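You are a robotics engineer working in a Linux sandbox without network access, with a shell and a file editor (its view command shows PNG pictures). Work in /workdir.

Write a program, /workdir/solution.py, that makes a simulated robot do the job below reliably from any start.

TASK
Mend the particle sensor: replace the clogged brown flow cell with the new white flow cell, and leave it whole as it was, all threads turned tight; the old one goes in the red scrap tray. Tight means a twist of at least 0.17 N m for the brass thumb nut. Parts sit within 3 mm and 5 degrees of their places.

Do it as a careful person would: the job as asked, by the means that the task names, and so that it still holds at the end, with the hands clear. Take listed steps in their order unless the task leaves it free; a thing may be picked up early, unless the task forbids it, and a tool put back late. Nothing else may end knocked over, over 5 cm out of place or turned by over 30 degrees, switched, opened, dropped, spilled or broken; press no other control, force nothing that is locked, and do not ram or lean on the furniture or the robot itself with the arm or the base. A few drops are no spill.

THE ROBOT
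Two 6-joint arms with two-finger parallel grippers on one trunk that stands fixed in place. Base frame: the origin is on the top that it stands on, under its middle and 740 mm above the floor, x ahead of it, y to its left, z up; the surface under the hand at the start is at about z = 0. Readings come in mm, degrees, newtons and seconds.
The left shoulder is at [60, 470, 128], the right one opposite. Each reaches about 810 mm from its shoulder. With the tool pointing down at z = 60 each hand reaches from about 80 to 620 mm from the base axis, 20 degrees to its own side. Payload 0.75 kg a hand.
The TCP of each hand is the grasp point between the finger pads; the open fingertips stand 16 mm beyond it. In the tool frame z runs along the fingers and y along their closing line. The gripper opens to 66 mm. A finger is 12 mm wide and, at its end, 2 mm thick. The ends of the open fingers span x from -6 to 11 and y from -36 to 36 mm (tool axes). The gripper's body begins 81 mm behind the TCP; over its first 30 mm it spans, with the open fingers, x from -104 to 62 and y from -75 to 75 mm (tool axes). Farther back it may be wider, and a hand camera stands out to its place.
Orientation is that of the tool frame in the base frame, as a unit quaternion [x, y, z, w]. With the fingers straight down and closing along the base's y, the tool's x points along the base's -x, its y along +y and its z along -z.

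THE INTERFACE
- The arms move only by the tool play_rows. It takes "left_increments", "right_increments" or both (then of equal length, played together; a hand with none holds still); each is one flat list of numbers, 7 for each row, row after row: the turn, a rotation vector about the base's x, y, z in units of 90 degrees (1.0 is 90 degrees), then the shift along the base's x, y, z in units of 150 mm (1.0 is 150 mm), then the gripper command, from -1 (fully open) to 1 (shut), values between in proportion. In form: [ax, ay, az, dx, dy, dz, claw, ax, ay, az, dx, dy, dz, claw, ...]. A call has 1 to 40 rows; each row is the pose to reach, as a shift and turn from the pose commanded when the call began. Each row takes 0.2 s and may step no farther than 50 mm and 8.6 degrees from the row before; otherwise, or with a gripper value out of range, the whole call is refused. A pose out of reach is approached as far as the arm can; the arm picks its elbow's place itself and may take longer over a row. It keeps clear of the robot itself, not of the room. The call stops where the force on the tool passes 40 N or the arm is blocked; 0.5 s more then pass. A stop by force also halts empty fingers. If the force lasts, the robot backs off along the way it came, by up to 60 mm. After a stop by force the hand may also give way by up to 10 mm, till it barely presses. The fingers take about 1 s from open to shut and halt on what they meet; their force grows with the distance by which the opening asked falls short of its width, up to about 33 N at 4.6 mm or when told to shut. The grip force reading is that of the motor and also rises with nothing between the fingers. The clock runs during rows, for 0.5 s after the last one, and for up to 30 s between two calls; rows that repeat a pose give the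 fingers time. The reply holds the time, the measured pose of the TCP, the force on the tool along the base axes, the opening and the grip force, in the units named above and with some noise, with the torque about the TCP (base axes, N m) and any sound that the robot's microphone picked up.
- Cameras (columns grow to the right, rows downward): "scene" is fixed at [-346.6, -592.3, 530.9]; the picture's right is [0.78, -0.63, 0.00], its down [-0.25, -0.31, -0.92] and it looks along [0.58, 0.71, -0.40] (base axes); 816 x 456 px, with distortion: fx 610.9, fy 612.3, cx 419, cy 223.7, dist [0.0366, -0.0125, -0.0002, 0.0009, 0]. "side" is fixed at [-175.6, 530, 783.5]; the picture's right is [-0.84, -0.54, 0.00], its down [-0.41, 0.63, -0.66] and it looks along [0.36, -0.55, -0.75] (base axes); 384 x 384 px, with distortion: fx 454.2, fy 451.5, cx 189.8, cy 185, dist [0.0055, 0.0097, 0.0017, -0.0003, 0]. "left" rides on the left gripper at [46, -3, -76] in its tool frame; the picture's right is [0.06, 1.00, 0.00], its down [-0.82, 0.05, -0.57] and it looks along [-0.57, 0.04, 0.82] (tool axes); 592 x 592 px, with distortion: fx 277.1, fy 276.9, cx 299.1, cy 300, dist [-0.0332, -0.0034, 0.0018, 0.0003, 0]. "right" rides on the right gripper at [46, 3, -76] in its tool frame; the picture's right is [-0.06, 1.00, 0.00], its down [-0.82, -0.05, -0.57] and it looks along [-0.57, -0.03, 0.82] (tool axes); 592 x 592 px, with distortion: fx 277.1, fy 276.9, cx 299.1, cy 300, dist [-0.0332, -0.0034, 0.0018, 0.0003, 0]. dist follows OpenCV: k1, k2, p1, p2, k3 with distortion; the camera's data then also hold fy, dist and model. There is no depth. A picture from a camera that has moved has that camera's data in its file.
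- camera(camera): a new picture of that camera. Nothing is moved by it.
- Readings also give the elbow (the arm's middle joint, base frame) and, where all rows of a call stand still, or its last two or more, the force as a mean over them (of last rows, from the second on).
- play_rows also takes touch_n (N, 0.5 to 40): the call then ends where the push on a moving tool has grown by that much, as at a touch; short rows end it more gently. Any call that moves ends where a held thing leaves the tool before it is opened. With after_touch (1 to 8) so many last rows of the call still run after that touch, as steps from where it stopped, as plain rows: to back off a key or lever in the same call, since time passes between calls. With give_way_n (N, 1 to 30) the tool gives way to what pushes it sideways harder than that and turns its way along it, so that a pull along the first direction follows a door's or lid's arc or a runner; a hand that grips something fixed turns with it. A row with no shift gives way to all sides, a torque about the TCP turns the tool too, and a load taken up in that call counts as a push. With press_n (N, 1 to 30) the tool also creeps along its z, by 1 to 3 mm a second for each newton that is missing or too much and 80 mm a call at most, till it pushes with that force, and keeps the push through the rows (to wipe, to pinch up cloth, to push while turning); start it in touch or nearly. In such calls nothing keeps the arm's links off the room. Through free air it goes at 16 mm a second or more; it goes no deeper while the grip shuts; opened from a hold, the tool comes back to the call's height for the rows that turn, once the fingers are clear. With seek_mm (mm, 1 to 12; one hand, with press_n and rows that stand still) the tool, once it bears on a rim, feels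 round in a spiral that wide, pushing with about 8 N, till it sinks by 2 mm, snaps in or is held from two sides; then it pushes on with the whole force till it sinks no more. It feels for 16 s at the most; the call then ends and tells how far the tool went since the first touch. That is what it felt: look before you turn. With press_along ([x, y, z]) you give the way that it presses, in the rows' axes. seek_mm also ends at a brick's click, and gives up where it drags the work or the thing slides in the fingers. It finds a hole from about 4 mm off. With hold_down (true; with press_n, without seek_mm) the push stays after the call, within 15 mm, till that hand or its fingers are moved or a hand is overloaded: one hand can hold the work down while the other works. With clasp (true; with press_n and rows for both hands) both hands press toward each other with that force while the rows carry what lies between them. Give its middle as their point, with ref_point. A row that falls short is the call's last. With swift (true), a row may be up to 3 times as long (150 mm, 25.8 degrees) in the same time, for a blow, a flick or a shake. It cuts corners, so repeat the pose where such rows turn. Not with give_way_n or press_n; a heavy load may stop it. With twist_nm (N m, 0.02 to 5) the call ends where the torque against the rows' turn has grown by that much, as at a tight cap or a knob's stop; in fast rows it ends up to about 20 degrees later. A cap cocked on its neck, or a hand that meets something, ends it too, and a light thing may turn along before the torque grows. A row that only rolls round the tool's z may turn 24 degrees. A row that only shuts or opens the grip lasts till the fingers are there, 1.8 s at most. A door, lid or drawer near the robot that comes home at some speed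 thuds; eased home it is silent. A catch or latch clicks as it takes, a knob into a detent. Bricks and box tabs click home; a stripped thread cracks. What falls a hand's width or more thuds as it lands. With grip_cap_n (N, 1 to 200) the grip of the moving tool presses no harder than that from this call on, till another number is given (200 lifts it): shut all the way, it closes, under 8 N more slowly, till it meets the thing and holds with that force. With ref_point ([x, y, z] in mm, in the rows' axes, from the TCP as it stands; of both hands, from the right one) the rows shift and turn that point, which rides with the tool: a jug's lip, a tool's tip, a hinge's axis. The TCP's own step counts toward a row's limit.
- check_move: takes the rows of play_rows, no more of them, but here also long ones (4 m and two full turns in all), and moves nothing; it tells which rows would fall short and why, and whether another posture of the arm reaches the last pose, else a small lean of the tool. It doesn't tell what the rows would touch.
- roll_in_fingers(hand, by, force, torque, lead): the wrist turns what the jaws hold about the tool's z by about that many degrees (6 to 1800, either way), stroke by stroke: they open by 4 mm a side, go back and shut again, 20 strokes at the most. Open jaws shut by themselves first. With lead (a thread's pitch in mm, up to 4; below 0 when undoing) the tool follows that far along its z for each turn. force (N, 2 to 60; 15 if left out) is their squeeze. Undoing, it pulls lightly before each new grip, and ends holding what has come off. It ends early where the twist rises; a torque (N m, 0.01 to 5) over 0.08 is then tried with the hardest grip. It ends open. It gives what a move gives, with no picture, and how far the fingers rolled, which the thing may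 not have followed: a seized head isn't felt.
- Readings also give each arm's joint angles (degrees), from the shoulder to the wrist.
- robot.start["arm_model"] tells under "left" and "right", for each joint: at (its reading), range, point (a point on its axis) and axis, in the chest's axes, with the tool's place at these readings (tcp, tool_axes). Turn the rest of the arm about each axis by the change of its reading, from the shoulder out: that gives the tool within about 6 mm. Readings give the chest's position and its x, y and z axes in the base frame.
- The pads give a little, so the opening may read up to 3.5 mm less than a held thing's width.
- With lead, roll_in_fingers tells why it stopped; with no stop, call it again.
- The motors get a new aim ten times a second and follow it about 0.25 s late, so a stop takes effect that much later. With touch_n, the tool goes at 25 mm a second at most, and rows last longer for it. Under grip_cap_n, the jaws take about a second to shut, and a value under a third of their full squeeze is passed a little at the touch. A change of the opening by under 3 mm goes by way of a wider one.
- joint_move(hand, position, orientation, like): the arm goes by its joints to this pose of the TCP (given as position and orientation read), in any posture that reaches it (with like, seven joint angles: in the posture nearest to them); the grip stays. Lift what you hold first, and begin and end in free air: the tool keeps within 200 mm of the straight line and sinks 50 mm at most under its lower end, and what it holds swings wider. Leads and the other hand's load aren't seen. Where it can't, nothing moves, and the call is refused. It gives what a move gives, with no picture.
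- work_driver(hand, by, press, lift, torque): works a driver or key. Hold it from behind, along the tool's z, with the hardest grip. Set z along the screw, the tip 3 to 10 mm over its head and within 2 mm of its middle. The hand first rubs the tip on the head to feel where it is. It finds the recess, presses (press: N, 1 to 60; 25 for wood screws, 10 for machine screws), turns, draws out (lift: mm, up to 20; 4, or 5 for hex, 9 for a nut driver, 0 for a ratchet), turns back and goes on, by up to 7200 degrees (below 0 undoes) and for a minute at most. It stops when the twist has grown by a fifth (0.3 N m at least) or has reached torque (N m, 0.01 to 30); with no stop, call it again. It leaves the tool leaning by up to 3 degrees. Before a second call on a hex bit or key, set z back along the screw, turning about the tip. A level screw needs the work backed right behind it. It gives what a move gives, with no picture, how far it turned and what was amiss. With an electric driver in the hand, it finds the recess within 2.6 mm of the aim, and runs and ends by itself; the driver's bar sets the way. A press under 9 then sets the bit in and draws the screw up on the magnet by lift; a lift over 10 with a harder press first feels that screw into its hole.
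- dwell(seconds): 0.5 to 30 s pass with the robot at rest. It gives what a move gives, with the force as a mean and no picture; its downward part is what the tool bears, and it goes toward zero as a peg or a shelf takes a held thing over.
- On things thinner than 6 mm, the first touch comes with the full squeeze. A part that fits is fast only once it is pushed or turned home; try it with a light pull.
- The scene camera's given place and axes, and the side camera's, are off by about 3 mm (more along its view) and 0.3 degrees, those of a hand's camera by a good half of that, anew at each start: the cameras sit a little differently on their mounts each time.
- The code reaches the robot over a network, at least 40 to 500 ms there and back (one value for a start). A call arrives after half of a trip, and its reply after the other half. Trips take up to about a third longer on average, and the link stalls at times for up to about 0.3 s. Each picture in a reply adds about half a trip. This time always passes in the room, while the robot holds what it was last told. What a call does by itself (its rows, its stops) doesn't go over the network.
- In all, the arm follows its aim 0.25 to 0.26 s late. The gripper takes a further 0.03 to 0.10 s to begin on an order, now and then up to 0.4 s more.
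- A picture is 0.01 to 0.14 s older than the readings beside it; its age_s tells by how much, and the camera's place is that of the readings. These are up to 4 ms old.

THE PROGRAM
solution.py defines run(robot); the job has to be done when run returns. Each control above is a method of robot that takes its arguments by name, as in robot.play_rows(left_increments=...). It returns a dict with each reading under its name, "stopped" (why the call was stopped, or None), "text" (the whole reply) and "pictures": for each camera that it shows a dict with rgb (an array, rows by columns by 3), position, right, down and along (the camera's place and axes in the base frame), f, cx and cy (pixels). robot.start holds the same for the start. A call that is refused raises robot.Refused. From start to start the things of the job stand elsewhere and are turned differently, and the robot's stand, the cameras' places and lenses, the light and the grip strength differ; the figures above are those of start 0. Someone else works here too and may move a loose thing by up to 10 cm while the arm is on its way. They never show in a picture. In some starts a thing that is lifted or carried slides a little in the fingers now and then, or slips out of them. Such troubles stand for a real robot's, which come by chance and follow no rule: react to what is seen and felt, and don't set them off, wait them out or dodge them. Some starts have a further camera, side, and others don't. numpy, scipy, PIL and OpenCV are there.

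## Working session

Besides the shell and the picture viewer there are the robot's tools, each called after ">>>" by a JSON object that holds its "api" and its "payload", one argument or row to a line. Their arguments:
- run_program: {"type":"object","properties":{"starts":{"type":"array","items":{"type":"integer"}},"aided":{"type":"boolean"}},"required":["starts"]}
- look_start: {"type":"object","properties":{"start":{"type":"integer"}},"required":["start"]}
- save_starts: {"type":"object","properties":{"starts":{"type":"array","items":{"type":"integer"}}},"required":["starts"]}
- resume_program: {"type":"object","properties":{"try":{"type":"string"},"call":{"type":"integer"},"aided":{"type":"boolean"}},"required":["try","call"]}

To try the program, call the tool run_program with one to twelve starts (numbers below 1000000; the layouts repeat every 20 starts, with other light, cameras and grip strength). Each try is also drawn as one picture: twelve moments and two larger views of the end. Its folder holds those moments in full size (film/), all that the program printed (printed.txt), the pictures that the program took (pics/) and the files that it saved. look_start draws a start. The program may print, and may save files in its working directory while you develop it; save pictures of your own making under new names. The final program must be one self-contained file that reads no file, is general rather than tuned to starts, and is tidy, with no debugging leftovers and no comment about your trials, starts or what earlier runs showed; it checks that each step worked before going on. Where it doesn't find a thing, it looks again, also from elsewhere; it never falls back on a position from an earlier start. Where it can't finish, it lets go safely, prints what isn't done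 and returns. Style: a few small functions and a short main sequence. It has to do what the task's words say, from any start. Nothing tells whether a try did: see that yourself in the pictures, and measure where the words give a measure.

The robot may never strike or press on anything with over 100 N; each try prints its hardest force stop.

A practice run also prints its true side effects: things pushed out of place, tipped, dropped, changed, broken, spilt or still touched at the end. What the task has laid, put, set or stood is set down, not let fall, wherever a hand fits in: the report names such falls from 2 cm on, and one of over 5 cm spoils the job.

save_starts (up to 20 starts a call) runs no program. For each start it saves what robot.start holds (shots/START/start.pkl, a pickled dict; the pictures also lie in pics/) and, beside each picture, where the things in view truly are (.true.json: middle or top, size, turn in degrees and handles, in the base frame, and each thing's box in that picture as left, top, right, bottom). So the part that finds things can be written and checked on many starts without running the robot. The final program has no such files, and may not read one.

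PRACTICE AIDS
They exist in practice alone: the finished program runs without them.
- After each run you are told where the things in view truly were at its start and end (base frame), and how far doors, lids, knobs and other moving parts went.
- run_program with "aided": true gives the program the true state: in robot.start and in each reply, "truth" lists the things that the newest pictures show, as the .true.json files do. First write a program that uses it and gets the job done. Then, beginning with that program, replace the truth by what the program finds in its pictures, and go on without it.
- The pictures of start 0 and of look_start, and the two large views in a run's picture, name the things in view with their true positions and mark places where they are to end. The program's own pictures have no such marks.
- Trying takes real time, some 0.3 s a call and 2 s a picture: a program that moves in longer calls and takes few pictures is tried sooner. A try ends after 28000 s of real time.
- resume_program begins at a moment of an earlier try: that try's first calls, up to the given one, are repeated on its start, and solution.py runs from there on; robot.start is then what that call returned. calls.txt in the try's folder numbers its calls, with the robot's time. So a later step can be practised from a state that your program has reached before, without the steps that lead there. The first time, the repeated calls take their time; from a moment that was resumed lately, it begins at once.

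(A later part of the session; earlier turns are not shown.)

>>> {"api": "run_program", "payload": {
  "starts": [2,3,4,9,0,1,14,15,16,17,18,19],
  "aided": true
}}

```text
start 2: the program ran to its end; ended at 865 s after 282 calls; force stops 0; side effects: none; picture: runs/026_start2/film.png
truly, at the start (base frame, mm): white flow cell middle [237.0, -207.0, 31.0], turned 85.0 degrees; blue sensor hood middle [245.0, -50.0, 59.0], turned -90.0 degrees; brass thumb nut middle [245.0, 24.0, 95.0], turned -90.0 degrees; brass thumb nut middle [245.0, -124.0, 95.0], turned -90.0 degrees; scrap top [126.0, 197.0, 4.0], turned -65.0 degrees; sensor leaflet middle [490.0, -4.0, 133.0], turned -92.0 degrees; red scrap tray middle [126.0, 197.0, 14.0], turned -65.0 degrees
truly, at the end (base frame, mm): white flow cell middle [237.0, -207.0, 31.0], turned 85.0 degrees; blue sensor hood middle [245.0, -50.0, 59.0], turned -90.0 degrees; brass thumb nut middle [245.0, 24.0, 96.0], turned -90.0 degrees; brass thumb nut middle [169.0, -138.0, 8.0], turned 40.0 degrees; scrap top [126.0, 197.0, 4.0], turned -65.0 degrees; red scrap tray middle [126.0, 197.0, 14.0], turned -65.0 degrees
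the thumb nut slipped from the fingers; trying again
no hand gets at the thumb nut; trying again
no hand gets at the thumb nut; trying again
no hand gets at the thumb nut; trying again
no hand gets at the thumb nut; trying again
no hand gets at the thumb nut; trying again
no hand gets at the thumb nut; trying again
no hand gets at the thumb nut; trying again
no hand gets at the thumb nut; trying again
no hand gets at the thumb nut; trying again
Stopped: the thumb nut couldn't be moved. Not done: take off the thumb nut, take off the thumb nut, take off the hood, take off the keeper bar, scrap the brown flow cell, put in the white flow cell, put in the keeper bar, put in the hood, tighten the thumb nut, tighten the thumb nut

start 3: the program ran to its end; ended at 1461 s after 679 calls; force stops 0; side effects: none; picture: runs/026_start3/film.png
truly, at the start (base frame, mm): white flow cell middle [99.0, -118.0, 31.0], turned 162.0 degrees; blue sensor hood middle [295.0, -100.0, 59.0], turned -90.0 degrees; brass thumb nut middle [295.0, -26.0, 95.0], turned -90.0 degrees; brass thumb nut middle [295.0, -174.0, 95.0], turned -90.0 degrees; scrap top [312.0, 148.0, 4.0], turned -78.0 degrees; sensor leaflet middle [528.0, -118.0, 133.0], turned -94.0 degrees; sealed swab carton middle [655.0, 350.0, 28.0], turned -85.0 degrees; red scrap tray middle [312.0, 148.0, 14.0], turned -78.0 degrees
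truly, at the end (base frame, mm): white flow cell middle [295.0, -100.0, 49.0], turned -90.0 degrees; blue sensor hood middle [295.0, -101.0, 59.0], turned -90.0 degrees; brass thumb nut middle [295.0, -26.0, 95.0], turned 92.0 degrees; brass thumb nut middle [295.0, -174.0, 95.0], turned 21.0 degrees; clogged brown flow cell middle [310.0, 135.0, 35.0], turned -50.0 degrees; scrap top [312.0, 148.0, 4.0], turned -78.0 degrees; red scrap tray middle [312.0, 148.0, 14.0], turned -78.0 degrees
the thumb nut slipped from the fingers; trying again
the keeper bar slipped from the fingers; trying again
the white flow cell slipped from the fingers; trying again
The sensor is mended.

start 4: the program ran to its end; ended at 1486 s after 723 calls; force stops 0; side effects: none; picture: runs/026_start4/film.png
truly, at the start (base frame, mm): white flow cell middle [38.0, -251.0, 31.0], turned 166.0 degrees; blue sensor hood middle [145.0, -50.0, 59.0], turned -90.0 degrees; brass thumb nut middle [145.0, 24.0, 95.0], turned -90.0 degrees; brass thumb nut middle [145.0, -124.0, 95.0], turned -90.0 degrees; scrap top [112.0, 286.0, 4.0], turned -70.0 degrees; sensor leaflet middle [394.0, -177.0, 133.0], turned -80.0 degrees; red scrap tray middle [112.0, 286.0, 14.0], turned -70.0 degrees; sealed swab carton middle [505.0, 400.0, 28.0], turned -85.0 degrees
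truly, at the end (base frame, mm): white flow cell middle [145.0, -50.0, 49.0], turned 90.0 degrees; blue sensor hood middle [145.0, -50.0, 59.0], turned -90.0 degrees; brass thumb nut middle [145.0, 24.0, 95.0], turned -120.0 degrees; brass thumb nut middle [145.0, -124.0, 95.0], turned -50.0 degrees; clogged brown flow cell middle [104.0, 282.0, 14.0], turned 20.0 degrees; scrap top [112.0, 286.0, 4.0], turned -70.0 degrees; red scrap tray middle [112.0, 286.0, 14.0], turned -70.0 degrees; sensor leaflet middle [394.0, -177.0, 133.0], turned -80.0 degrees; sealed swab carton middle [505.0, 400.0, 28.0], turned -85.0 degrees
the hood slipped from the fingers; trying again
the brown flow cell slipped from the fingers; trying again
the thumb nut slipped from the fingers; trying again
The sensor is mended.

start 9: the program ran to its end; ended at 2047 s after 977 calls; force stops 1, the hardest at 45 N; side effects: none; picture: runs/026_start9/film.png
truly, at the start (base frame, mm): white flow cell middle [160.0, -88.0, 31.0], turned 14.0 degrees; blue sensor hood middle [145.0, 50.0, 59.0], turned -90.0 degrees; brass thumb nut middle [145.0, 124.0, 95.0], turned -90.0 degrees; brass thumb nut middle [145.0, -24.0, 95.0], turned -90.0 degrees; scrap top [283.0, 350.0, 4.0], turned -128.0 degrees; red scrap tray middle [283.0, 350.0, 14.0], turned -128.0 degrees; sealed swab carton middle [505.0, 500.0, 28.0], turned -85.0 degrees
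truly, at the end (base frame, mm): white flow cell middle [145.0, 50.0, 49.0], turned -90.0 degrees; blue sensor hood middle [145.0, 49.0, 59.0], turned -90.0 degrees; brass thumb nut middle [145.0, 124.0, 95.0], turned 26.0 degrees; brass thumb nut middle [145.0, -24.0, 95.0], turned 45.0 degrees; clogged brown flow cell middle [275.0, 348.0, 35.0], turned -35.0 degrees; scrap top [283.0, 350.0, 4.0], turned -128.0 degrees; red scrap tray middle [283.0, 350.0, 14.0], turned -128.0 degrees; sensor leaflet middle [338.0, -59.0, 133.0], turned -91.0 degrees; sealed swab carton middle [505.0, 500.0, 28.0], turned -85.0 degrees
the keeper bar slipped from the fingers; trying again
the white flow cell slipped from the fingers; trying again
the thumb nut slipped from the fingers; trying again
the thumb nut doesn't stand where it was put; trying again
The sensor is mended.

start 0: the program ran to its end; ended at 1330 s after 637 calls; force stops 0; side effects: none; picture: runs/026_start0/film.png
truly, at the start (base frame, mm): white flow cell middle [189.0, -207.0, 31.0], turned 20.0 degrees; blue sensor hood middle [195.0, 0.0, 59.0], turned -90.0 degrees; brass thumb nut middle [195.0, 74.0, 95.0], turned -90.0 degrees; brass thumb nut middle [195.0, -74.0, 95.0], turned -90.0 degrees; scrap top [139.0, 231.0, 4.0], turned -64.0 degrees; sensor leaflet middle [392.0, -135.0, 133.0], turned -92.0 degrees; red scrap tray middle [139.0, 231.0, 14.0], turned -64.0 degrees; sealed swab carton middle [555.0, 450.0, 28.0], turned -85.0 degrees
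truly, at the end (base frame, mm): white flow cell middle [195.0, 0.0, 49.0], turned 90.0 degrees; blue sensor hood middle [195.0, 1.0, 59.0], turned -90.0 degrees; brass thumb nut middle [195.0, 74.0, 95.0], turned -66.0 degrees; brass thumb nut middle [195.0, -74.0, 95.0], turned 27.0 degrees; clogged brown flow cell middle [130.0, 233.0, 35.0], turned -65.0 degrees; scrap top [139.0, 231.0, 4.0], turned -64.0 degrees; red scrap tray middle [139.0, 231.0, 14.0], turned -64.0 degrees; sensor leaflet middle [392.0, -135.0, 133.0], turned -92.0 degrees; sealed swab carton middle [555.0, 450.0, 28.0], turned -85.0 degrees
the thumb nut slipped from the fingers; trying again
the hood slipped from the fingers; trying again
the keeper bar slipped from the fingers; trying again
the thumb nut slipped from the fingers; trying again
The sensor is mended.

start 1: the program ran to its end; ended at 1522 s after 651 calls; force stops 0; side effects: none; picture: runs/026_start1/film.png
truly, at the start (base frame, mm): white flow cell middle [152.0, -310.0, 31.0], turned -152.0 degrees; blue sensor hood middle [195.0, -100.0, 59.0], turned -90.0 degrees; brass thumb nut middle [195.0, -26.0, 95.0], turned -90.0 degrees; brass thumb nut middle [195.0, -174.0, 95.0], turned -90.0 degrees; scrap top [246.0, 187.0, 4.0], turned -86.0 degrees; sensor leaflet middle [450.0, -147.0, 133.0], turned -83.0 degrees; sealed swab carton middle [555.0, 350.0, 28.0], turned -85.0 degrees; red scrap tray middle [246.0, 187.0, 14.0], turned -86.0 degrees; sealed gasket carton middle [545.0, 790.0, 30.0], turned -96.0 degrees
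truly, at the end (base frame, mm): white flow cell middle [195.0, -100.0, 49.0], turned -90.0 degrees; red keeper bar middle [195.0, -100.0, 73.0], turned -90.0 degrees; blue sensor hood middle [296.0, -97.0, 66.0], turned 5.0 degrees; brass thumb nut middle [144.0, 90.0, 8.0], turned 4.0 degrees; brass thumb nut middle [286.0, -276.0, 8.0], turned -124.0 degrees; clogged brown flow cell middle [245.0, 172.0, 35.0], turned -55.0 degrees; scrap top [246.0, 187.0, 4.0], turned -86.0 degrees; red scrap tray middle [246.0, 187.0, 14.0], turned -86.0 degrees; sensor leaflet middle [467.0, -147.0, 133.0], turned -86.0 degrees; sealed swab carton middle [555.0, 350.0, 28.0], turned -85.0 degrees
the thumb nut slipped from the fingers; trying again
the keeper bar slipped from the fingers; trying again
the hood slipped from the fingers; trying again
the fingers didn't get the hood; trying again
the hood doesn't stand where it was put; trying again
the hood slipped from the fingers; trying again
the hood slipped from the fingers; trying again
the fingers didn't get the hood; trying again
the fingers didn't get the hood; trying again
the fingers didn't get the hood; trying again
Stopped: the hood couldn't be moved. Not done: put in the hood, tighten the thumb nut, tighten the thumb nut

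start 14: the program ran to its end; ended at 1633 s after 677 calls; force stops 0; side effects: none; picture: runs/026_start14/film.png
truly, at the start (base frame, mm): white flow cell middle [222.0, -277.0, 31.0], turned -114.0 degrees; blue sensor hood middle [295.0, 0.0, 59.0], turned -90.0 degrees; brass thumb nut middle [295.0, 74.0, 95.0], turned -90.0 degrees; brass thumb nut middle [295.0, -74.0, 95.0], turned -90.0 degrees; scrap top [210.0, 293.0, 4.0], turned -71.0 degrees; sensor leaflet middle [501.0, 10.0, 133.0], turned -88.0 degrees; red scrap tray middle [210.0, 293.0, 14.0], turned -71.0 degrees
truly, at the end (base frame, mm): white flow cell middle [295.0, 0.0, 49.0], turned -90.0 degrees; blue sensor hood middle [295.0, 0.0, 59.0], turned -90.0 degrees; brass thumb nut middle [295.0, 74.0, 95.0], turned 27.0 degrees; brass thumb nut middle [295.0, -74.0, 95.0], turned 167.0 degrees; clogged brown flow cell middle [203.0, 291.0, 35.0], turned 140.0 degrees; scrap top [210.0, 293.0, 4.0], turned -71.0 degrees; red scrap tray middle [210.0, 293.0, 14.0], turned -71.0 degrees
the thumb nut slipped from the fingers; trying again
no hand gets at the thumb nut; trying again
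the brown flow cell slipped from the fingers; trying again
the hood slipped from the fingers; trying again
The sensor is mended.

start 15: the program ran to its end; ended at 1239 s after 629 calls; force stops 0; side effects: none; picture: runs/026_start15/film.png
truly, at the start (base frame, mm): white flow cell middle [99.0, -113.0, 31.0], turned -23.0 degrees; blue sensor hood middle [195.0, 50.0, 59.0], turned -90.0 degrees; brass thumb nut middle [195.0, 124.0, 95.0], turned -90.0 degrees; brass thumb nut middle [195.0, -24.0, 95.0], turned -90.0 degrees; scrap top [182.0, 279.0, 4.0], turned -56.0 degrees; red scrap tray middle [182.0, 279.0, 14.0], turned -56.0 degrees; sensor leaflet middle [466.0, 49.0, 133.0], turned -90.0 degrees; sealed swab carton middle [555.0, 500.0, 28.0], turned -85.0 degrees
truly, at the end (base frame, mm): white flow cell middle [195.0, 50.0, 49.0], turned 90.0 degrees; blue sensor hood middle [195.0, 50.0, 59.0], turned -90.0 degrees; brass thumb nut middle [195.0, 124.0, 95.0], turned 64.0 degrees; brass thumb nut middle [195.0, -24.0, 95.0], turned 98.0 degrees; clogged brown flow cell middle [174.0, 276.0, 35.0], turned -55.0 degrees; scrap top [183.0, 279.0, 4.0], turned -56.0 degrees; red scrap tray middle [183.0, 279.0, 14.0], turned -56.0 degrees; sensor leaflet middle [466.0, 49.0, 133.0], turned -90.0 degrees
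the hood slipped from the fingers; trying again
the white flow cell slipped from the fingers; trying again
the thumb nut slipped from the fingers; trying again
The sensor is mended.

start 16: the program ran to its end; ended at 1194 s after 632 calls; force stops 0; side effects: none; picture: runs/026_start16/film.png
truly, at the start (base frame, mm): white flow cell middle [100.0, -244.0, 31.0], turned 147.0 degrees; blue sensor hood middle [145.0, -50.0, 59.0], turned -90.0 degrees; brass thumb nut middle [145.0, 24.0, 95.0], turned -90.0 degrees; brass thumb nut middle [145.0, -124.0, 95.0], turned -90.0 degrees; scrap top [135.0, 277.0, 4.0], turned -125.0 degrees; sensor leaflet middle [427.0, -113.0, 133.0], turned -75.0 degrees; red scrap tray middle [135.0, 277.0, 14.0], turned -125.0 degrees
truly, at the end (base frame, mm): white flow cell middle [145.0, -50.0, 49.0], turned 90.0 degrees; blue sensor hood middle [146.0, -49.0, 59.0], turned -90.0 degrees; brass thumb nut middle [145.0, 24.0, 95.0], turned -157.0 degrees; brass thumb nut middle [145.0, -124.0, 95.0], turned 67.0 degrees; clogged brown flow cell middle [130.0, 278.0, 35.0], turned -65.0 degrees; scrap top [136.0, 277.0, 4.0], turned -125.0 degrees; red scrap tray middle [136.0, 277.0, 14.0], turned -125.0 degrees; sensor leaflet middle [430.0, -113.0, 133.0], turned -75.0 degrees; sealed swab carton middle [505.0, 400.0, 28.0], turned -85.0 degrees
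the keeper bar slipped from the fingers; trying again
the hood slipped from the fingers; trying again
the thumb nut slipped from the fingers; trying again
The sensor is mended.

start 17: the program crashed; ended at 2060 s after 861 calls; force stops 0; side effects: none; picture: runs/026_start17/film.png
truly, at the start (base frame, mm): white flow cell middle [145.0, -165.0, 31.0], turned -134.0 degrees; blue sensor hood middle [195.0, 0.0, 59.0], turned -90.0 degrees; brass thumb nut middle [195.0, 74.0, 95.0], turned -90.0 degrees; brass thumb nut middle [195.0, -74.0, 95.0], turned -90.0 degrees; scrap top [132.0, 202.0, 4.0], turned -74.0 degrees; sensor leaflet middle [425.0, -59.0, 133.0], turned -83.0 degrees; red scrap tray middle [132.0, 202.0, 14.0], turned -74.0 degrees; sealed swab carton middle [555.0, 450.0, 28.0], turned -85.0 degrees
truly, at the end (base frame, mm): white flow cell middle [195.0, 0.0, 49.0], turned 90.0 degrees; red keeper bar middle [195.0, 0.0, 73.0], turned -90.0 degrees; blue sensor hood middle [69.0, -44.0, 28.0], turned -102.0 degrees; brass thumb nut middle [263.0, 195.0, 12.0], turned 136.0 degrees; brass thumb nut middle [273.0, -184.0, 8.0], turned -97.0 degrees; clogged brown flow cell middle [134.0, 210.0, 35.0], turned -80.0 degrees; scrap top [132.0, 202.0, 4.0], turned -74.0 degrees; red scrap tray middle [132.0, 202.0, 14.0], turned -74.0 degrees; sensor leaflet middle [425.0, -59.0, 133.0], turned -83.0 degrees
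the thumb nut slipped from the fingers; trying again
the hood slipped from the fingers; trying again
the hood doesn't stand where it was put; trying again
the hood slipped from the fingers; trying again
the hood doesn't stand where it was put; trying again
the keeper bar slipped from the fingers; trying again
the keeper bar slipped from the fingers; trying again
the right arm can't reach [ -1.  12. 161.]; trying again
the hood slipped from the fingers; trying again
the hood isn't to be seen; trying again
the hood isn't to be seen; trying again
Traceback (most recent call last):
  File "solution.py", line 1667, in run
    try: _run(_Robot(robot)) if robot.start.get('clock',0)<1 else _resume(robot)
         ~~~~^^^^^^^^^^^^^^^
  File "solution.py", line 1534, in run
    move(bench, *steps[0][1:])
    ~~~~^^^^^^^^^^^^^^^^^^^^^^
  File "solution.py", line 1584, in g
    try: r=f(*a,**k)
           ~^^^^^^^^
  File "solution.py", line 1505, in move
    for lost in free_hands(bench) if troubled else ():
                ~~~~~~~~~~^^^^^^^
  File "solution.py", line 1584, in g
    try: r=f(*a,**k)
           ~^^^^^^^^
  File "solution.py", line 1494, in free_hands
    arm.settle()
    ~~~~~~~~~~^^
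  File "solution.py", line 611, in settle
    self.take(self.robot.joint_move(hand=self.hand, position=self.aim[:3, 3].tolist(),
              ~~~~~~~~~~~~~~~~~~~~~^^^^^^^^^^^^^^^^^^^^^^^^^^^^^^^^^^^^^^^^^^^^^^^^^^^
  File "solution.py", line 1558, in g
    if _D.clock>2400 or _D.troubles>5: raise SystemError('dev clock cap')
                                       ^^^^^^^^^^^^^^^^^^^^^^^^^^^^^^^^^^
SystemError: dev clock cap

start 18: the program ran to its end; ended at 1496 s after 675 calls; force stops 0; side effects: none; picture: runs/026_start18/film.png
truly, at the start (base frame, mm): white flow cell middle [171.0, -116.0, 31.0], turned -87.0 degrees; blue sensor hood middle [295.0, -100.0, 59.0], turned -90.0 degrees; brass thumb nut middle [295.0, -26.0, 95.0], turned -90.0 degrees; brass thumb nut middle [295.0, -174.0, 95.0], turned -90.0 degrees; scrap top [285.0, 224.0, 4.0], turned -70.0 degrees; sensor leaflet middle [540.0, 19.0, 133.0], turned -99.0 degrees; red scrap tray middle [285.0, 224.0, 14.0], turned -70.0 degrees
truly, at the end (base frame, mm): white flow cell middle [295.0, -100.0, 49.0], turned 90.0 degrees; red keeper bar middle [295.0, -100.0, 73.0], turned -90.0 degrees; blue sensor hood middle [296.0, -99.0, 59.0], turned -90.0 degrees; brass thumb nut middle [295.0, -26.0, 95.0], turned 15.0 degrees; brass thumb nut middle [295.0, -174.0, 95.0], turned 99.0 degrees; clogged brown flow cell middle [283.0, 210.0, 35.0], turned -70.0 degrees; scrap top [285.0, 224.0, 4.0], turned -70.0 degrees; red scrap tray middle [285.0, 224.0, 14.0], turned -70.0 degrees
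the thumb nut slipped from the fingers; trying again
the white flow cell slipped from the fingers; trying again
the hood slipped from the fingers; trying again
The sensor is mended.

start 19: the program crashed; ended at 1376 s after 633 calls; force stops 2, the hardest at 41 N; side effects: ps hood is still touched; picture: runs/026_start19/film.png
truly, at the start (base frame, mm): white flow cell middle [297.0, -97.0, 31.0], turned -100.0 degrees; blue sensor hood middle [195.0, -100.0, 59.0], turned -90.0 degrees; brass thumb nut middle [195.0, -26.0, 95.0], turned -90.0 degrees; brass thumb nut middle [195.0, -174.0, 95.0], turned -90.0 degrees; scrap top [252.0, 243.0, 4.0], turned -55.0 degrees; sensor leaflet middle [522.0, -175.0, 133.0], turned -93.0 degrees; sealed swab carton middle [555.0, 350.0, 28.0], turned -85.0 degrees; red scrap tray middle [252.0, 243.0, 14.0], turned -55.0 degrees; sealed gasket carton middle [545.0, 790.0, 30.0], turned -96.0 degrees
truly, at the end (base frame, mm): white flow cell middle [195.0, -100.0, 49.0], turned -90.0 degrees; red keeper bar middle [195.0, -100.0, 73.0], turned -90.0 degrees; blue sensor hood middle [193.0, -99.0, 127.0], turned -91.0 degrees; brass thumb nut middle [78.0, -169.0, 8.0], turned -11.0 degrees; brass thumb nut middle [198.0, -290.0, 8.0], turned -124.0 degrees; clogged brown flow cell middle [260.0, 242.0, 14.0], turned 36.0 degrees; scrap top [252.0, 242.0, 4.0], turned -55.0 degrees; red scrap tray middle [252.0, 242.0, 14.0], turned -55.0 degrees; sensor leaflet middle [522.0, -175.0, 133.0], turned -93.0 degrees; sealed swab carton middle [555.0, 350.0, 28.0], turned -85.0 degrees
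ying again
the right arm didn't get to [  0.   1. 106.]: None; trying again
the right arm didn't get to [-1. -5. 88.]: stopped in row 4 (right hand): the force on the tool passed its limit at 41 N (the readings are from after the stop); the commanded pose is now the measured one; trying again
the right hand is held back; trying again
the right hand is held back; trying again
Traceback (most recent call last):
  File "solution.py", line 1667, in run
    try: _run(_Robot(robot)) if robot.start.get('clock',0)<1 else _resume(robot)
         ~~~~^^^^^^^^^^^^^^^
  File "solution.py", line 1534, in run
    move(bench, *steps[0][1:])
    ~~~~^^^^^^^^^^^^^^^^^^^^^^
  File "solution.py", line 1584, in g
    try: r=f(*a,**k)
           ~^^^^^^^^
  File "solution.py", line 1505, in move
    for lost in free_hands(bench) if troubled else ():
                ~~~~~~~~~~^^^^^^^
  File "solution.py", line 1584, in g
    try: r=f(*a,**k)
           ~^^^^^^^^
  File "solution.py", line 1485, in free_hands
    arm.draw(max(0, CARRY + part.grip_height - arm.tool()[2, 3]))
    ~~~~~~~~^^^^^^^^^^^^^^^^^^^^^^^^^^^^^^^^^^^^^^^^^^^^^^^^^^^^^
  File "solution.py", line 1584, in g
    try: r=f(*a,**k)
           ~^^^^^^^^
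  File "solution.py", line 591, in draw
    self.follow(self.path(moved(start, (0, 0, rise)), 35)[-1:], free=False)
    ~~~~~~~~~~~^^^^^^^^^^^^^^^^^^^^^^^^^^^^^^^^^^^^^^^^^^^^^^^^^^^^^^^^^^^^
  File "solution.py", line 1649, in _fw
    q0,lag,aim=a.q.copy(),a.lag.copy(),a.aim.copy(); r=_follow(a,path,free,**k)
                                                       ~~~~~~~^^^^^^^^^^^^^^^^^
  File "solution.py", line 566, in follow
    done = self.play(aims[1:] + aims[-1:] * 3 + [self.chain.pose(at + self.trail(at))] * free, **options)
  File "solution.py", line 1645, in _pl
    return _play(a,aims,**k)
  File "solution.py", line 529, in play
    self.take(self.robot.play_rows(**{self.hand + "_increments": [float(r) for r in rows]}, **options))
              ~~~~~~~~~~~~~~~~~~~~^^^^^^^^^^^^^^^^^^^^^^^^^^^^^^^^^^^^^^^^^^^^^^^^^^^^^^^^^^^^^^^^^^^^
  File "solution.py", line 1558, in g
    if _D.clock>2400 or _D.troubles>5: raise SystemError('dev clock cap')
                                       ^^^^^^^^^^^^^^^^^^^^^^^^^^^^^^^^^^
SystemError: dev clock cap
```

```bash
cd /workdir && python3 summ.py 026 800
```

```text
0 |th110 R |th235 L [145 the thumb nut slipped from the fingers] loc xT L~20 |ho440 L DROP208 [209 the hood slipped from the fingers] loc xT L |ke566 L |br614 L |wh666 R |ke720 L DROP363 [364 the keeper bar slipped from the fingers] loc xF xT L |ho884 L |th936 R ok t.36 |th1090 L DROP542 [543 the thumb nut slipped from the fingers] loc xT L ok t.33
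1 |th121 R |th262 L DROP151 [152 the thumb nut slipped from the fingers] loc xT L~20 |ho491 R |ke549 R DROP245 [246 the keeper bar slipped from the fingers] loc xT R |br697 L~20 |wh762 R |ke823 R |ho888 R DROP407 [408 the hood slipped from the fingers] loc xT ? loc xT [483 the hood doesn't stand where it was put] ? R [529 the hood slipped from the fingers] loc xT R~90 slid(-9,7,-0) R [595 the hood slipped from the fingers] loc xT R~90 ? [646 the hood couldn't be moved]
2 |th106 R DROP90 [91 the thumb nut slipped from the fingers] loc xT loc xT loc xT loc xT loc xT loc xT loc xT loc xT loc xT loc xT [277 the thumb nut couldn't be moved]
3 |th118 R |th247 R DROP155 [156 the thumb nut slipped from the fingers] loc xF xT L |ho536 R |ke593 R DROP276 [277 the keeper bar slipped from the fingers] loc xT R |br737 L~20 |wh801 R DROP379 [380 the white flow cell slipped from the fingers] loc xT R~45 R |ke1030 R |ho1086 R |th1145 R ok t.27 |th1302 R ok t.34
4 |th108 R |th228 L |ho362 L DROP176 [177 the hood slipped from the fingers] loc xF xT L~17 |ke513 R |br573 L DROP285 [286 the brown flow cell slipped from the fingers] loc xT L~90 |wh729 R |ke792 R |ho841 L |th899 R DROP462 [463 the thumb nut slipped from the fingers] loc xT ? R~45 R ok t.32 |th1320 L ok t.34
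9 |th101 R |th219 L FORCE165 |ho351 L |ke392 L DROP215 [216 the keeper bar slipped from the fingers] loc xT ? |br512 L |wh562 R DROP315 [316 the white flow cell slipped from the fingers] loc xF xT R~45 R |ke970 L |ho1022 L |th1066 R DROP552 [553 the thumb nut slipped from the fingers] loc xT R~63 R~45 loc xT [654 the thumb nut doesn't stand where it was put] R loc xT R loc xT R loc xT R loc xT R loc xT ? R~45 R ok t.29 |th1892 L ok t.28
14 |th124 R DROP89 [90 the thumb nut slipped from the fingers] loc xT loc xT R |th424 L |ho565 R |ke631 R |br682 L DROP286 [287 the brown flow cell slipped from the fingers] loc xT ? R~45 L |wh978 R |ke1052 R |ho1115 R DROP474 [475 the hood slipped from the fingers] loc xT L |th1272 R ok t.29 |th1448 L ok t.33
15 |th104 R |th219 L |ho341 L DROP175 [176 the hood slipped from the fingers] loc xT L |ke460 R |br508 L |wh561 R DROP301 [302 the white flow cell slipped from the fingers] loc xT R~45 R |ke766 R |ho814 L |th866 R DROP463 [464 the thumb nut slipped from the fingers] loc xT R ok t.28 |th1091 L ok t.29
16 |th100 R |th222 L |ho343 R |ke393 R DROP213 [214 the keeper bar slipped from the fingers] loc xT R |br505 L |wh562 R |ke615 R |ho663 R DROP377 [378 the hood slipped from the fingers] loc xT R |th798 R ok t.35 |th946 L DROP527 [528 the thumb nut slipped from the fingers] loc xT L ok t.27
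17 |th114 R |th247 L DROP148 [149 the thumb nut slipped from the fingers] loc xT ? |ho479 R DROP215 [216 the hood slipped from the fingers] loc xT ? loc xT [276 the hood doesn't stand where it was put] ? [293 the hood slipped from the fingers] loc xT ? loc xT [353 the hood doesn't stand where it was put] ? |ke928 L |br980 L |wh1031 R loc xF xT R~45 R |ke1318 L DROP572 [573 the keeper bar slipped from the fingers] loc xF xT L [612 the keeper bar slipped from the fingers] loc xF xT L |ho1606 R~20 slid(11,5,0) [688 the right arm can't reach [ -1. 12. 161.]] R~20 slid(10,6,0) R [719 the hood slipped from the fingers] loc xF [787 the hood isn't to be seen] R loc xF [860 the hood isn't to be seen]
18 |th116 R DROP90 [91 the thumb nut slipped from the fingers] loc xT ? |th332 R |ho460 R |ke510 R |br558 L~20 |wh619 R DROP293 [294 the white flow cell slipped from the fingers] loc xT R~45 R |ke835 R |ho888 R DROP417 [418 the hood slipped from the fingers] loc xT R |th1032 ? R~45 R ok t.39 |th1324 R slid(-2,5,0) ok t.33
19 |th116 R |th258 R |ho388 R DROP182 [183 the hood slipped from the fingers] loc xT ? [224 the hood slipped from the fingers] loc xT R~90 |ke637 R |br694 L~20 DROP317 [318 the brown flow cell slipped from the fingers] loc xT L~70 |wh865 R |ke936 R |ho990 R~20 [465 the hood slipped from the fingers] loc xT ? R FORCE528 [529 the right arm didn't get to [ 0. -0. 101.]: stopped in row 4 (right hand): the force on the tool passed its limit at 40 N (the readings are from after the stop); the commanded pose is now the measured one] R R~20 [563 the right arm didn't get to [ 0. 1. 106.]: None] R~20 slid(-1,-5,5) R slid(-8,1,2) slid(-6,-4,5) seek slid(-6,-4,5) FORCE623 [624 the right arm didn't get to [-1. -5. 88.]: stopped in row 4 (right hand): the force on the tool passed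 its limit at 41 N (the rea
```

```bash
cd /workdir && sed -n '/DROP hood/,$p' runs/026_start19/log.txt | grep -v ' go: ' | cut -c1-200 | head -34; echo ...; awk '$1>=555' runs/026_start19/log.txt | cut -c1-200 | head -60
```

```text
 182   418   DROP hood [-37.4 -18.4 111. 0.1 0.1 -0.1] row 21 of call 2 15
 183   421   TROUBLE in go the hood slipped from the fingers
 183   421  free_hands 
 186   426  locate hood
 193   446   examine hood [-0.4 9. 73.2]
 201   473   examine: True hood [-30.4 7.2 61.2 -0.1 71.4 0. ] [97.9 90. 95.4] T[-3, 7]z34y0t16
 201   473  plan: (R [-23.9 -0. 29. -69.3 69.2 -69.2] lean90 [-220. -96.1 13.1 0.1 27.9 -0.4])
 205   490  check: True hood [-31.7 6. 63.8 0.7 73.5 0.3] 0.32 T[-3, 7]z34y0t16
 207   493  check: True hood [-28.9 12.8 59.4 0.2 73.7 0.1] 0.68 T[-3, 7]z34y0t16
 214   508  holding: True 55.50 58.00
 217   513  draw: tool[-7.9 10.3 106.8]y90 [1.4 -0.3 -5. ]
 218   513  regard: [0.3 0.1 -1.4 -0.2 -0.2 -0. ] [-29.5 10.1 77. 0.1 73.6 -0.2] [93.9 95.4 80.9 98.4] 55.50 T[-3, 4]z50y0t16
 218   513  set_down  R hood [-220. -96.1 13.1 0.1 27.9 -0.4]
 222   522   regard: [-1.4 -0. -1.5 -0.1 0.4 -0. ] [-222.1 -93.1 52.8 0. 28.2 -0.9] [96.7 96.7 59.8 96.7] 55.50 T[-210, -102]z36y-1t62
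 223   526   !!  stopped in row 8 (right hand): the held thing left the tool; the commanded pose is now the measured one
 224   527   TROUBLE in go the hood slipped from the fingers
 224   527  free_hands 
 227   532  locate hood
 234   556   examine hood [-174.4 -88.3 39.7]
 242   582   examine: True hood [-143. -102.2 28.8 -2.3 -90. -2.3] [85.7 98.8 98.3] T[-173, -102]z0y-3t90
 242   582  plan: (R tool[23.9 0. 29. ]y23 lean90 [-220. -96.1 13.1 43.3 -0.1 174.3])
 247   595  check: True hood tool[-143.8 -101.1 28.2]y-3 1.00 T[-173, -102]z0y-3t90
 249   597  check: True hood [-144. -101. 28.5 -2.4 -90. -2.4] 0.37 T[-173, -102]z0y-3t90
 251   602  holding: True 55.60 58.00
 253   606  draw: tool[-172.9 -99.1 63.5]y87 [-1.2 -0.1 -5.7]
 254   606  regard: [-0.5 -0.7 0.5 -0. -0.2 -0.3] tool[-143.3 -100.1 39.2]y-3 [99.4 99.4 99.4 95.9] 55.50 T[-172, -102]z10y-3t90
 254   606  set_down  R hood [-220. -96.1 13.1 43.3 -0.1 174.3]
 259   622   regard: [-0.4 -0.7 0.4 0. -0.2 -0.2] [-221.5 -94.9 52. 43.8 -0.2 174.2] [99.7 99.7 99.8 65.2] 55.50 T[-208, -97]z35y180t28
 264   632   lower: True [-219.6 -96. 15.7 42.8 -1.4 174.4] [-0.1 -3.5 12.4] T[-206, -99]z0y179t27
 264   632   let_go  R hood [-219.6 -96.  0.  0.  0. 179.6]
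 268   637    check: True hood [-222.7 -87.  2.5 0. -0. 179.8] 0.38 T[-219, -95]z0y180t90
 268   637 move keeper free_spots set_down cpu 31.37
 268   637  plan: (R tool[0. 0. 19.5]y90 lean0 [123.2 -143.3 0.  0.  0. -0.4])
 274   653  sighted: R [-0.1 -0.5 -0. 0.1 0. -0. ] 0.97
...
 555  1225  check: True hood [140.2 6.4 -1. -0. 0. -0.3] 0.41 
 556  1228  go: R tool[140.2 6.4 46. ]y90 off [-0.5 -0.8 1.7 0. -0.3 -0.2] 1
 557  1230  holding: True 55.50 55.80
 559  1233  draw: tool[139.6 5.5 58.9]y89 [0.8 0.5 -5.1]
 560  1233  regard: [1.8 0.3 2.2 0. 0.1 -0.3] [139.5 4.4 9.2 -0.2 -0.2 -0.4] [88.5 64.4 86.3 64.6] 55.50 T[141, 6]z11y0t180
 560  1233  insert  R hood [0. 0. 30. 0. 0. 0.]
 561  1236   go: R tool[139.6 5.5 161. ]y89 off [-0.9 2. 0.4 -0.3 0.1 0.3] 
 562  1240   go: R tool[0.3 0.9 161. ]y90 off [-0.4 1.7 1.1 0.2 -0.1 -0.1] 
 563  1242   TROUBLE in go the right arm didn't get to [  0.   1. 106.]: None
 563  1242  free_hands 
 567  1248   draw: tool[3.4 11. 158.9]y90 [-0.5 -1.9 -4.1]
 567  1248   plan: (R tool[0. 0. 47.]y90 lean20 [139.7 6. 0. 0. 0. -0.4])
 567  1248   set_down  R hood [139.7 6. 0. 0. 0. -0.4]
 568  1252    go: R tool[139.9 6.9 161. ]y89 off [-1.3 -1.6 -4.3 -0.2 0.5 0.3] 
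 569  1254    go: R tool[139.9 6.9 89.7]y89 off [0.3 -0.7 -1.8 -0.1 0.2 0.1] 
 570  1254    regard: [-0.9 0.2 -4.7 -0.3 4.6 -0.3] [139.7 1.7 45.7 -4.6 0.5 -0.2] [76.8 91.5 61.2 44.4] 55.40 T[141, 6]z40y0t175
 571  1257    go: R tool[139.8 7.1 53.4]y89 off [-0.5 1.3 -0.2 -0.1 -0.3 0.3] 2
 577  1267    lower: True [140.2 7.9 -2. 0.2 -0.4 -0.2] [-2.8 -1.7 9.1] T[142, 9]z0y0t180
 577  1267    let_go  R hood [140.2 7.9 -2. 0. 0. -0.4]
 580  1272     go: R tool[140.7 9.3 86.4]y89 off [0.9 0.9 4.8 0.6 -0.4 -0.1] 
 581  1272     check: True hood [142.6 14.7 -1. 0. -0. -0.2] 0.50 T[142, 9]z0y0t180
 581  1272  plan: (R tool[0. 0. 47.]y90 lean0 [0. 0. 30. 0. 0. 0.])
 584  1278  go: R tool[141.2 10.7 140. ]y89 off [0.1 0.7 2.1 0.2 -0.3 0.2] 
 585  1280  go: R tool[142.6 14.7 140. ]y90 off [-0.1 0. 0.8 0.1 -0.1 -0.1] 
 586  1282  go: R tool[142.6 14.7 96. ]y90 off [-1.8 -1.7 -0.2 0.2 0.2 0.1] 
 587  1282  check: True hood [141.3 9.2 -1. 0. 0. -0.3] 0.50 T[142, 9]z0y0t180
 590  1289  go: R tool[141.3 9.2 70. ]y90 off [-1. 0.4 -0.2 -0.2 0. 0.3] 1.50
 591  1289  check: True hood [141. 9.3 -1. 0. 0. -0.3] 0.42 T[142, 9]z0y0t180
 594  1296  go: R tool[141. 9.3 46. ]y90 off [-0.3 -0.5 -0.2 -0.1 0. 0.1] 1
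 595  1298  holding: True 55.40 55.80
 597  1301  draw: tool[141.7 8.8 56.9]y90 [0.5 0.9 -5. ]
 598  1301  regard: [-0.7 0.2 0.5 -0.1 0. -0.1] [141.4 9.4 9.3 -0.1 0. -0.1] [93.3 92.2 75. 93.8] 55.40 T[142, 10]z11y0t180
 598  1301  insert  R hood [0. 0. 30. 0. 0. 0.]
 599  1304   go: R tool[141.7 8.8 161. ]y90 off [0.8 0.6 -0.5 0.1 0.1 0.2] 
 600  1307   go: R tool[0.2 -0.7 161. ]y90 off [-0.3 -0.3 0.1 -0.2 -0.1 -0.1] 
 601  1310   go: R tool[0.2 -0.7 103.5]y90 off [0.3 2.7 19.2 2.3 -0.6 -0.1] 
 602  1310   regard: [-7.6 -0.1 0.8 -0.2 1.7 -0. ] [1. 10.1 75.2 0.6 -0.5 -0.1] [85.9 92.5 90.2 61.6] 55.40 T[1, 1]z81y0t180
 603  1313   go: R tool[-0.1 -7.6 96.6]y90 off [0.5 9.4 23.7 3.3 -0.7 -0.1] 2
 604  1313   regard: [-5.9 -1.2 -4.3 -0.2 4.9 -0.2] [2.1 7.4 78.1 0.2 -0.7 -0. ] [78.6 68.9 87.6 77.2] 55.40 T[0, 1]z81y0t179
 605  1316   go: R tool[-1.2 -5.5 87.7]y90 off [1.3 9.5 22.5 3.6 -1. 0. ] 0.70
 610  1324   lower: True [2.1 14.1 61.3 4.6 -1.3 -0. ] [-4.6 -7.2 37.6] T[0, 1]z80y0t178
 613  1344   seek: [1.3 13.3 61. 4.6 -2.4 0.1] [-0.2 -0.9 -1.5] T[-2, 0]z80y0t177
 613  1344   draw: tool[-1.7 4.5 102.5]y90 [-0.2 -0.9 -1.5]
 614  1344   regard: [-5.9 -1.2 -4.3 -0.2 4.9 -0.2] [1.3 13.3 61. 4.6 -2.4 0.1] [4. 31. 21.3 22.9] 55.60 T[-2, 0]z80y0t177
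 621  1358   go: R tool[-1.2 -5.5 91.2]y90 off [-0.1 9. 10.8 2.1 -0.5 0.1] 2
 622  1358   regard: [-5.9 -1.2 -4.3 -0.2 4.9 -0.2] [0.2 10.5 60. 2.1 -0.5 0.1] [3.2 28.1 25.1 23.3] 55.60 T[-1, -1]z81y0t179
 623  1361   !!  stopped in row 4 (right hand): the force on the tool passed its limit at 41 N (the readings are from after the
 624  1362   TROUBLE in go the right arm didn't get to [-1. -5. 88.]: stopped in row 4 (right hand): the force on the tool passed its limit at 41 N (the readings are from after the stop); the commande
 624  1362  free_hands 
 628  1368   TROUBLE in draw the right hand is held back
 628  1368  free_hands 
 632  1374   TROUBLE in draw the right hand is held back
 632  1374  free_hands 
Traceback (most recent call last):
  File "solution.py", line 1667, in run
    try: _run(_Robot(robot)) if robot.start.get('clock',0)<1 else _resume(robot)
         ~~~~^^^^^^^^^^^^^^^
  File "solution.py", line 1534, in run
    move(bench, *steps[0][1:])
    ~~~~^^^^^^^^^^^^^^^^^^^^^^
```

```bash
cd /workdir && for s in 1 17; do sed -n '/DROP hood/,$p' runs/026_start$s/log.txt | grep -E 'examine:|plan:|holding|regard|lower|check|TROUBLE|move|!!' | cut -c1-170 | head -48; echo; done; cat t33.py; ls runs/026_start19/pics | wc -l
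```

```text
 408   928   TROUBLE in go the hood slipped from the fingers
 426   978   examine: True hood tool[-226. -43.6 26.9]y-10 [81. 82.5 80.8] T[-196, -51]z0y-10t180
 426   978  plan: None
 426   978  plan: (R [-23.9 -0. 29. -69.3 69.3 -69.3] lean90 [-160.2 -94.6 13.1 0.3 27.9 -1.1])
 431   989  check: True hood tool[-224.1 -42.6 26.9]y-10 0.50 T[-196, -51]z0y-10t180
 434   994  check: True hood tool[-224.4 -42.7 27.1]y-10 0.38 T[-196, -51]z0y-10t180
 438  1003  holding: False 55.30 58.00
 441  1008  plan: None
 441  1008  plan: (R [-23.9 -0. 29. -69.3 69.3 -69.3] lean90 [-160.2 -94.6 13.1 0.3 27.9 -1.1])
 445  1014  check: True hood tool[-224.1 -40.2 26.9]y-10 0.47 T[-196, -51]z0y-10t180
 447  1017  check: True hood tool[-224.4 -40.1 27. ]y-10 0.44 T[-196, -51]z0y-10t180
 450  1024  holding: True 55.40 58.00
 453  1027  regard: [2. -0.2 -1.7 -0. -0. 0. ] [-225. -42.7 38.4 7.6 89.7 -8.1] [98.1 99.7 94.6 74.6] 55.40 T[-196, -51]z10y-10t180
 457  1038   regard: [1.8 -0.2 -1.7 -0. -0.1 0. ] [-162.6 -94.8 52.2 0.1 28.1 -1.1] [91. 91. 97.9 75.5] 55.40 T[-150, -99]z39y-1t118
 463  1050   lower: True [-160.1 -94.3 12.7 0.4 27.7 -1. ] [-1.6 -2. 11.2] T[-148, -98]z0y-1t118
 467  1055    check: False hood [-160.1 -94.3 0.  0.  0. -1.1] 0.20 T[-181, -97]z0y-1t90
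 483  1112    examine: True hood tool[-214.5 -96.2 28.1]y-1 [99.6 91.7 100. ] T[-186, -97]z0y-1t90
 483  1112   TROUBLE in set_down the hood doesn't stand where it was put
 486  1118  plan: None
 486  1118  plan: (R [-23.9 0. 29. -69.3 69.3 -69.3] lean90 [-160.2 -94.6 13.1 0.3 27.9 -1.1])
 491  1130  check: True hood [-215. -95.7 27.8 0.8 90. -0.8] 0.42 T[-186, -97]z0y-1t90
 493  1133  check: True hood tool[-214.9 -95.5 28.2]y-1 0.39 T[-186, -97]z0y-1t90
 496  1140  holding: True 55.60 58.00
 499  1143  regard: [-0.9 0.8 -0.6 -0.2 -0.2 -0.2] tool[-215.5 -93.8 40.7]y-1 [99.7 99.7 100. 99.7] 55.60 T[-186, -96]z12y-1t90
 503  1154   regard: [-1. 0.8 -0.6 -0.2 -0.1 -0.3] [-161.7 -94.6 50.6 -0.2 28.4 -1.2] [97.9 97.9 97.4 76.1] 55.60 T[-148, -97]z36y-1t28
 509  1166   lower: True [-160. -94.2 13.5 0.4 27.4 -0.9] [1.2 -5.2 13.9] T[-146, -97]z0y-1t27
 513  1171    check: True hood [-160.9 -98.5 -0.1 0. -0. -0.7] 0.68 T[-157, -96]z0y-1t90
 513  1171  plan: (R tool[0. 0. 47.]y90 lean0 [0. 0. 30. 0. 0. 0.])
 519  1184  check: True hood [-157.9 -99.8 2.1 0.  0. -0.9] 0.31 T[-157, -96]z0y-1t90
 521  1187  check: True hood [-157.8 -99.8 1.6 -0.  0. -0.8] 0.94 T[-157, -96]z0y-1t90
 523  1192  holding: True 55.50 55.80
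 526  1196  regard: [-0.7 1. 1.5 -0.2 -0.2 0.2] [-158.7 -99.3 12. -0.4 0.1 -1. ] [93.6 93.3 93.3 93.6] 55.50 T[-158, -96]z11y-1t90
 529  1205   TROUBLE in go the hood slipped from the fingers
 547  1262   examine: True hood [148.6 17. 27.3 4.8 -89.9 4.8] [85.7 97.3 95.3] T[120, 15]z0y6t90
 547  1262  plan: None
 547  1262  plan: (R tool[23.9 0. 29. ]y176 lean90 [-160.2 -94.6 13.1 43.1 -0.4 173.7])
 552  1278  check: True hood [148.7 17.3 27.6 4.9 -89.9 4.9] 0.52 T[120, 15]z0y6t90
 554  1281  check: True hood [149. 17.8 27.5 4.8 -89.9 4.8] 0.38 T[120, 15]z0y6t90
 556  1287  holding: True 56.10 58.00
 559  1290  regard: [0.3 -0.9 1.4 -0.1 -0.1 -0.3] [149.2 18.8 38. 5.2 -89.6 5.1] [99.2 99.2 99.5 99.5] 56.10 T[120, 15]z11y7t90
 564  1306   regard: [-9.2 -3.2 7. -0.1 -0.4 -0.2] [-157.9 -104.5 46.8 43.6 -0.3 173.3] [90.4 90.4 99.6 89.8] 55.90 T[-148, -95]z37y179t28
 573  1323   lower: True [-159.7 -93.5 8.6 42.4 -0.8 174.1] [-3.7 -3.7 13.9] T[-150, -85]z0y179t27
 577  1329    check: True hood [-157.3 -82.7 -1.  0. -0. -179.8] 0.39 T[-158, -82]z0y181t90
 577  1329  plan: (R tool[0. 0. 47.]y-90 lean0 [0. 0. 30. 0. 0. 0.])
 584  1347  check: True hood [-158.2 -85.9 2. -0.  0. -179.5] 0.34 T[-158, -82]z0y181t90
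 586  1350  check: True hood [-158.3 -85.7 1.6 -0. -0. -179.4] 0.91 T[-158, -82]z0y181t90
 588  1356  holding: True 55.50 55.80
 591  1359  regard: [-0.5 1.1 0.5 -0.2 -0. -0.1] [-158. -85.3 11.5 -0.3 -0.2 -179.5] [93.7 93.7 93.7 74.9] 55.50 T[-158, -82]z11y180t90

 216   521   TROUBLE in go the hood slipped from the fingers
 233   567   examine: True hood tool[-80.3 -106.3 26.9]y55 [94.3 78.1 78.5] T[-97, -131]z0y55t180
 233   567  plan: (R [23.9 0. 29. -69.3 -69.3 69.3] lean90 [-204.4 -197.1 13.1 43.3 -0.1 174.6])
 238   583  check: True hood tool[-77.1 -108.4 26.9]y55 0.49 T[-97, -131]z0y55t180
 240   586  check: True hood tool[-74.6 -110. 26.9]y55 0.52 T[-97, -131]z0y55t180
 242   591  holding: True 55.40 58.00
 245   594  regard: [-0.8 0.1 0.7 -0.1 0.1 0.1] tool[-74.8 -108.7 39.6]y55 [99.7 99.7 95.9 96.2] 55.40 T[-97, -129]z13y55t180
 249   608   regard: [-0.6 0.2 0.5 -0.1 0.2 0.3] [-206.4 -197.5 51.7 43.9 -0. 174.3] [98. 97.8 99. 98.2] 55.40 T[-196, -203]z39y180t118
 256   620   lower: True [-204.8 -196.2 12. -42.7 0.4 -174.8] [-2.7 -1.5 15.7] T[-195, -202]z0y180t117
 260   625    check: False hood [-204.8 -196.2 0.  0.  0. 179.9] 0.25 T[-228, -202]z0y180t90
 276   680    examine: True hood tool[-257.9 -202.4 27.7]y-180 [99.8 98.4 100. ] T[-229, -202]z0y180t90
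 276   680   TROUBLE in set_down the hood doesn't stand where it was put
 279   686  plan: (R [23.9 -0. 29. -69.3 -69.3 69.3] lean90 [-204.4 -197.1 13.1 43.3 -0.1 174.6])
 284   697  check: True hood tool[-258.3 -202.1 28.1]y-180 1.00 T[-229, -202]z0y180t90
 286   700  check: True hood tool[-258.4 -201.5 27.8]y-180 1.00 T[-229, -202]z0y180t90
 288   705  holding: True 55.80 58.00
 291   708  regard: [-0.2 1.2 0.2 -0.2 0. -0. ] tool[-259.6 -201.1 39.9]y-179 [99.4 99.4 99.4 99.7] 55.80 T[-231, -201]z12y181t90
 292   712   !! thud stopped in row 9 (right hand): the held thing left the tool; the commanded pose is now the measured one
 293   713   TROUBLE in go the hood slipped from the fingers
 311   770   examine: True hood tool[-286.9 -206.1 27.3]y175 [86.3 75.5 92.9] T[-260, -209]z0y175t180
 311   770  plan: (R [23.9 0. 29. -69.3 -69.3 69.3] lean90 [-204.4 -197.1 13.1 43.3 -0.1 174.6])
 316   783  check: True hood tool[-288.4 -204.9 26.9]y176 0.42 T[-260, -209]z0y175t180
 318   785  check: True hood tool[-288.5 -204. 26.9]y175 0.45 T[-260, -209]z0y175t180
 320   790  holding: True 55.60 58.00
 323   794  regard: [-0.3 0.2 -0. -0.1 0.2 0.1] tool[-288.6 -204.1 38.2]y176 [98.4 98.4 74.3 96.4] 55.60 T[-260, -209]z11y176t180
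 327   804   regard: [-1.5 0.2 0.2 0. 0.3 0.1] [-204.8 -197. 52.1 43.5 0.6 174.2] [98.1 98.1 97.6 78. ] 55.60 T[-195, -200]z39y180t118
 333   814   lower: True [-204.9 -196.8 12.4 43.1 -0.3 174.6] [-2.9 -0.9 10.1] T[-195, -200]z0y180t118
 337   820    check: False hood [-204.9 -196.8 0.  0.  0. 179.9] 0.25 T[-229, -200]z0y180t90
 353   875    examine: True hood tool[-267.3 -201. 27.7]y-179 [99.3 97.1 100. ] T[-239, -200]z0y181t90
 353   875   TROUBLE in set_down the hood doesn't stand where it was put
 356   880  plan: (R [23.9 -0. 29. -69.3 -69.3 69.3] lean90 [-204.4 -197.1 13.1 43.3 -0.1 174.6])
 361   891  check: True hood tool[-267.6 -200.8 27.9]y-179 0.47 T[-239, -200]z0y181t90
 363   894  check: True hood tool[-267.8 -200.1 27.7]y-179 1.00 T[-239, -200]z0y181t90
 365   898  holding: True 55.50 58.00
 368   902  regard: [-0.1 1.2 0.1 -0.2 -0. -0.1] tool[-268.5 -199.6 38.3]y-179 [99.7 99.7 100. 100. ] 55.50 T[-239, -200]z11y181t90
 372   912   regard: [-0.8 1.2 0.4 -0.2 0.1 -0. ] [-205.9 -195.8 51.5 43.9 0. 174.2] [99.7 99.7 98.6 94.8] 55.50 T[-195, -197]z38y180t28
 378   923   lower: True [-204.4 -196.8 13.2 -43.1 0.5 -174.6] [-1.6 -1.3 12.7] T[-193, -198]z0y180t28
 382   928    check: True hood [-204.2 -202.4 0.2 0.  0. -177.7] 0.59 T[-203, -197]z0y181t90
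 382   928 move keeper free_spots set_down cpu 39.97
 382   928  plan: (L tool[0. 0. 19.5]y-90 lean0 [-189.8 192.9 0.  0.  0. -0.1])
 388   945  check: True keeper [-0. -0.6 68. -0.1 0.2 -0.4] 0.97 T[0, -1]z68y0t0
 390   947  check: True keeper [0.2 -0.5 68.2 0.1 0.1 -0.4] 0.99 T[0, -1]z68y0t0
 392   952  holding: True 27.30 27.70
 396   956  regard: [-0.4 -0.6 -1. -0.1 -0.3 0. ] [-0.4 -0.5 90.1 -0.5 -0.2 -0.3] [95.3 95.8 95.4 96. ] 27.30 T[0, 0]z90y0t1
 400   966   regard: [-0.2 -0.7 -1.4 -0.1 0. -0. ] [-189.6 193.3 41.5 0.1 -0.1 -0.1] [99. 99. 99.3 99.4] 27.30 T[-190, 194]z40y0t0
 405   975   lower: True [-191.2 191.7 2.2 -0.1 0.2 -0.1] [0.3 2.8 17.9] T[-191, 193]z0y0t0
 409   980    check: True keeper [-190.5 191.5 0.6 -0.  0. -0.2] 1.00 T[-191, 193]z0y0t0
 409   980 move brown in_tray scrap cpu 41.65

"""show the three views of an examine call: python3 t33.py RUN:call[:half] ..."""
from t27 import *
ims=[]
for a in sys.argv[1:]:
    run,call,*h=a.split(':'); h=int(h[0]) if h else 50
    for n,b,part,V,place,l in examines(run.replace('.','_start')):
        if n>=int(call):
            sh,T=b.recognise(part,V,place); print(run,n,place,sh,T is not None and gap_between(T,np.eye(4)),l[l.find('T['):].strip())
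            for v in V:
                c=v.project(place if T is None or sh<.6 else apply(T,part.centre))[0].astype(int); x0,y0=np.clip(c-h,0,592-2*h)
                ims.append(overlay(v,[(part.shape,T)] if T is not None else [],crop=(x0,y0,x0+2*h,y0+2*h),s=300/(2*h)))
            break
grid(ims,6,'v/m.png')
244
```

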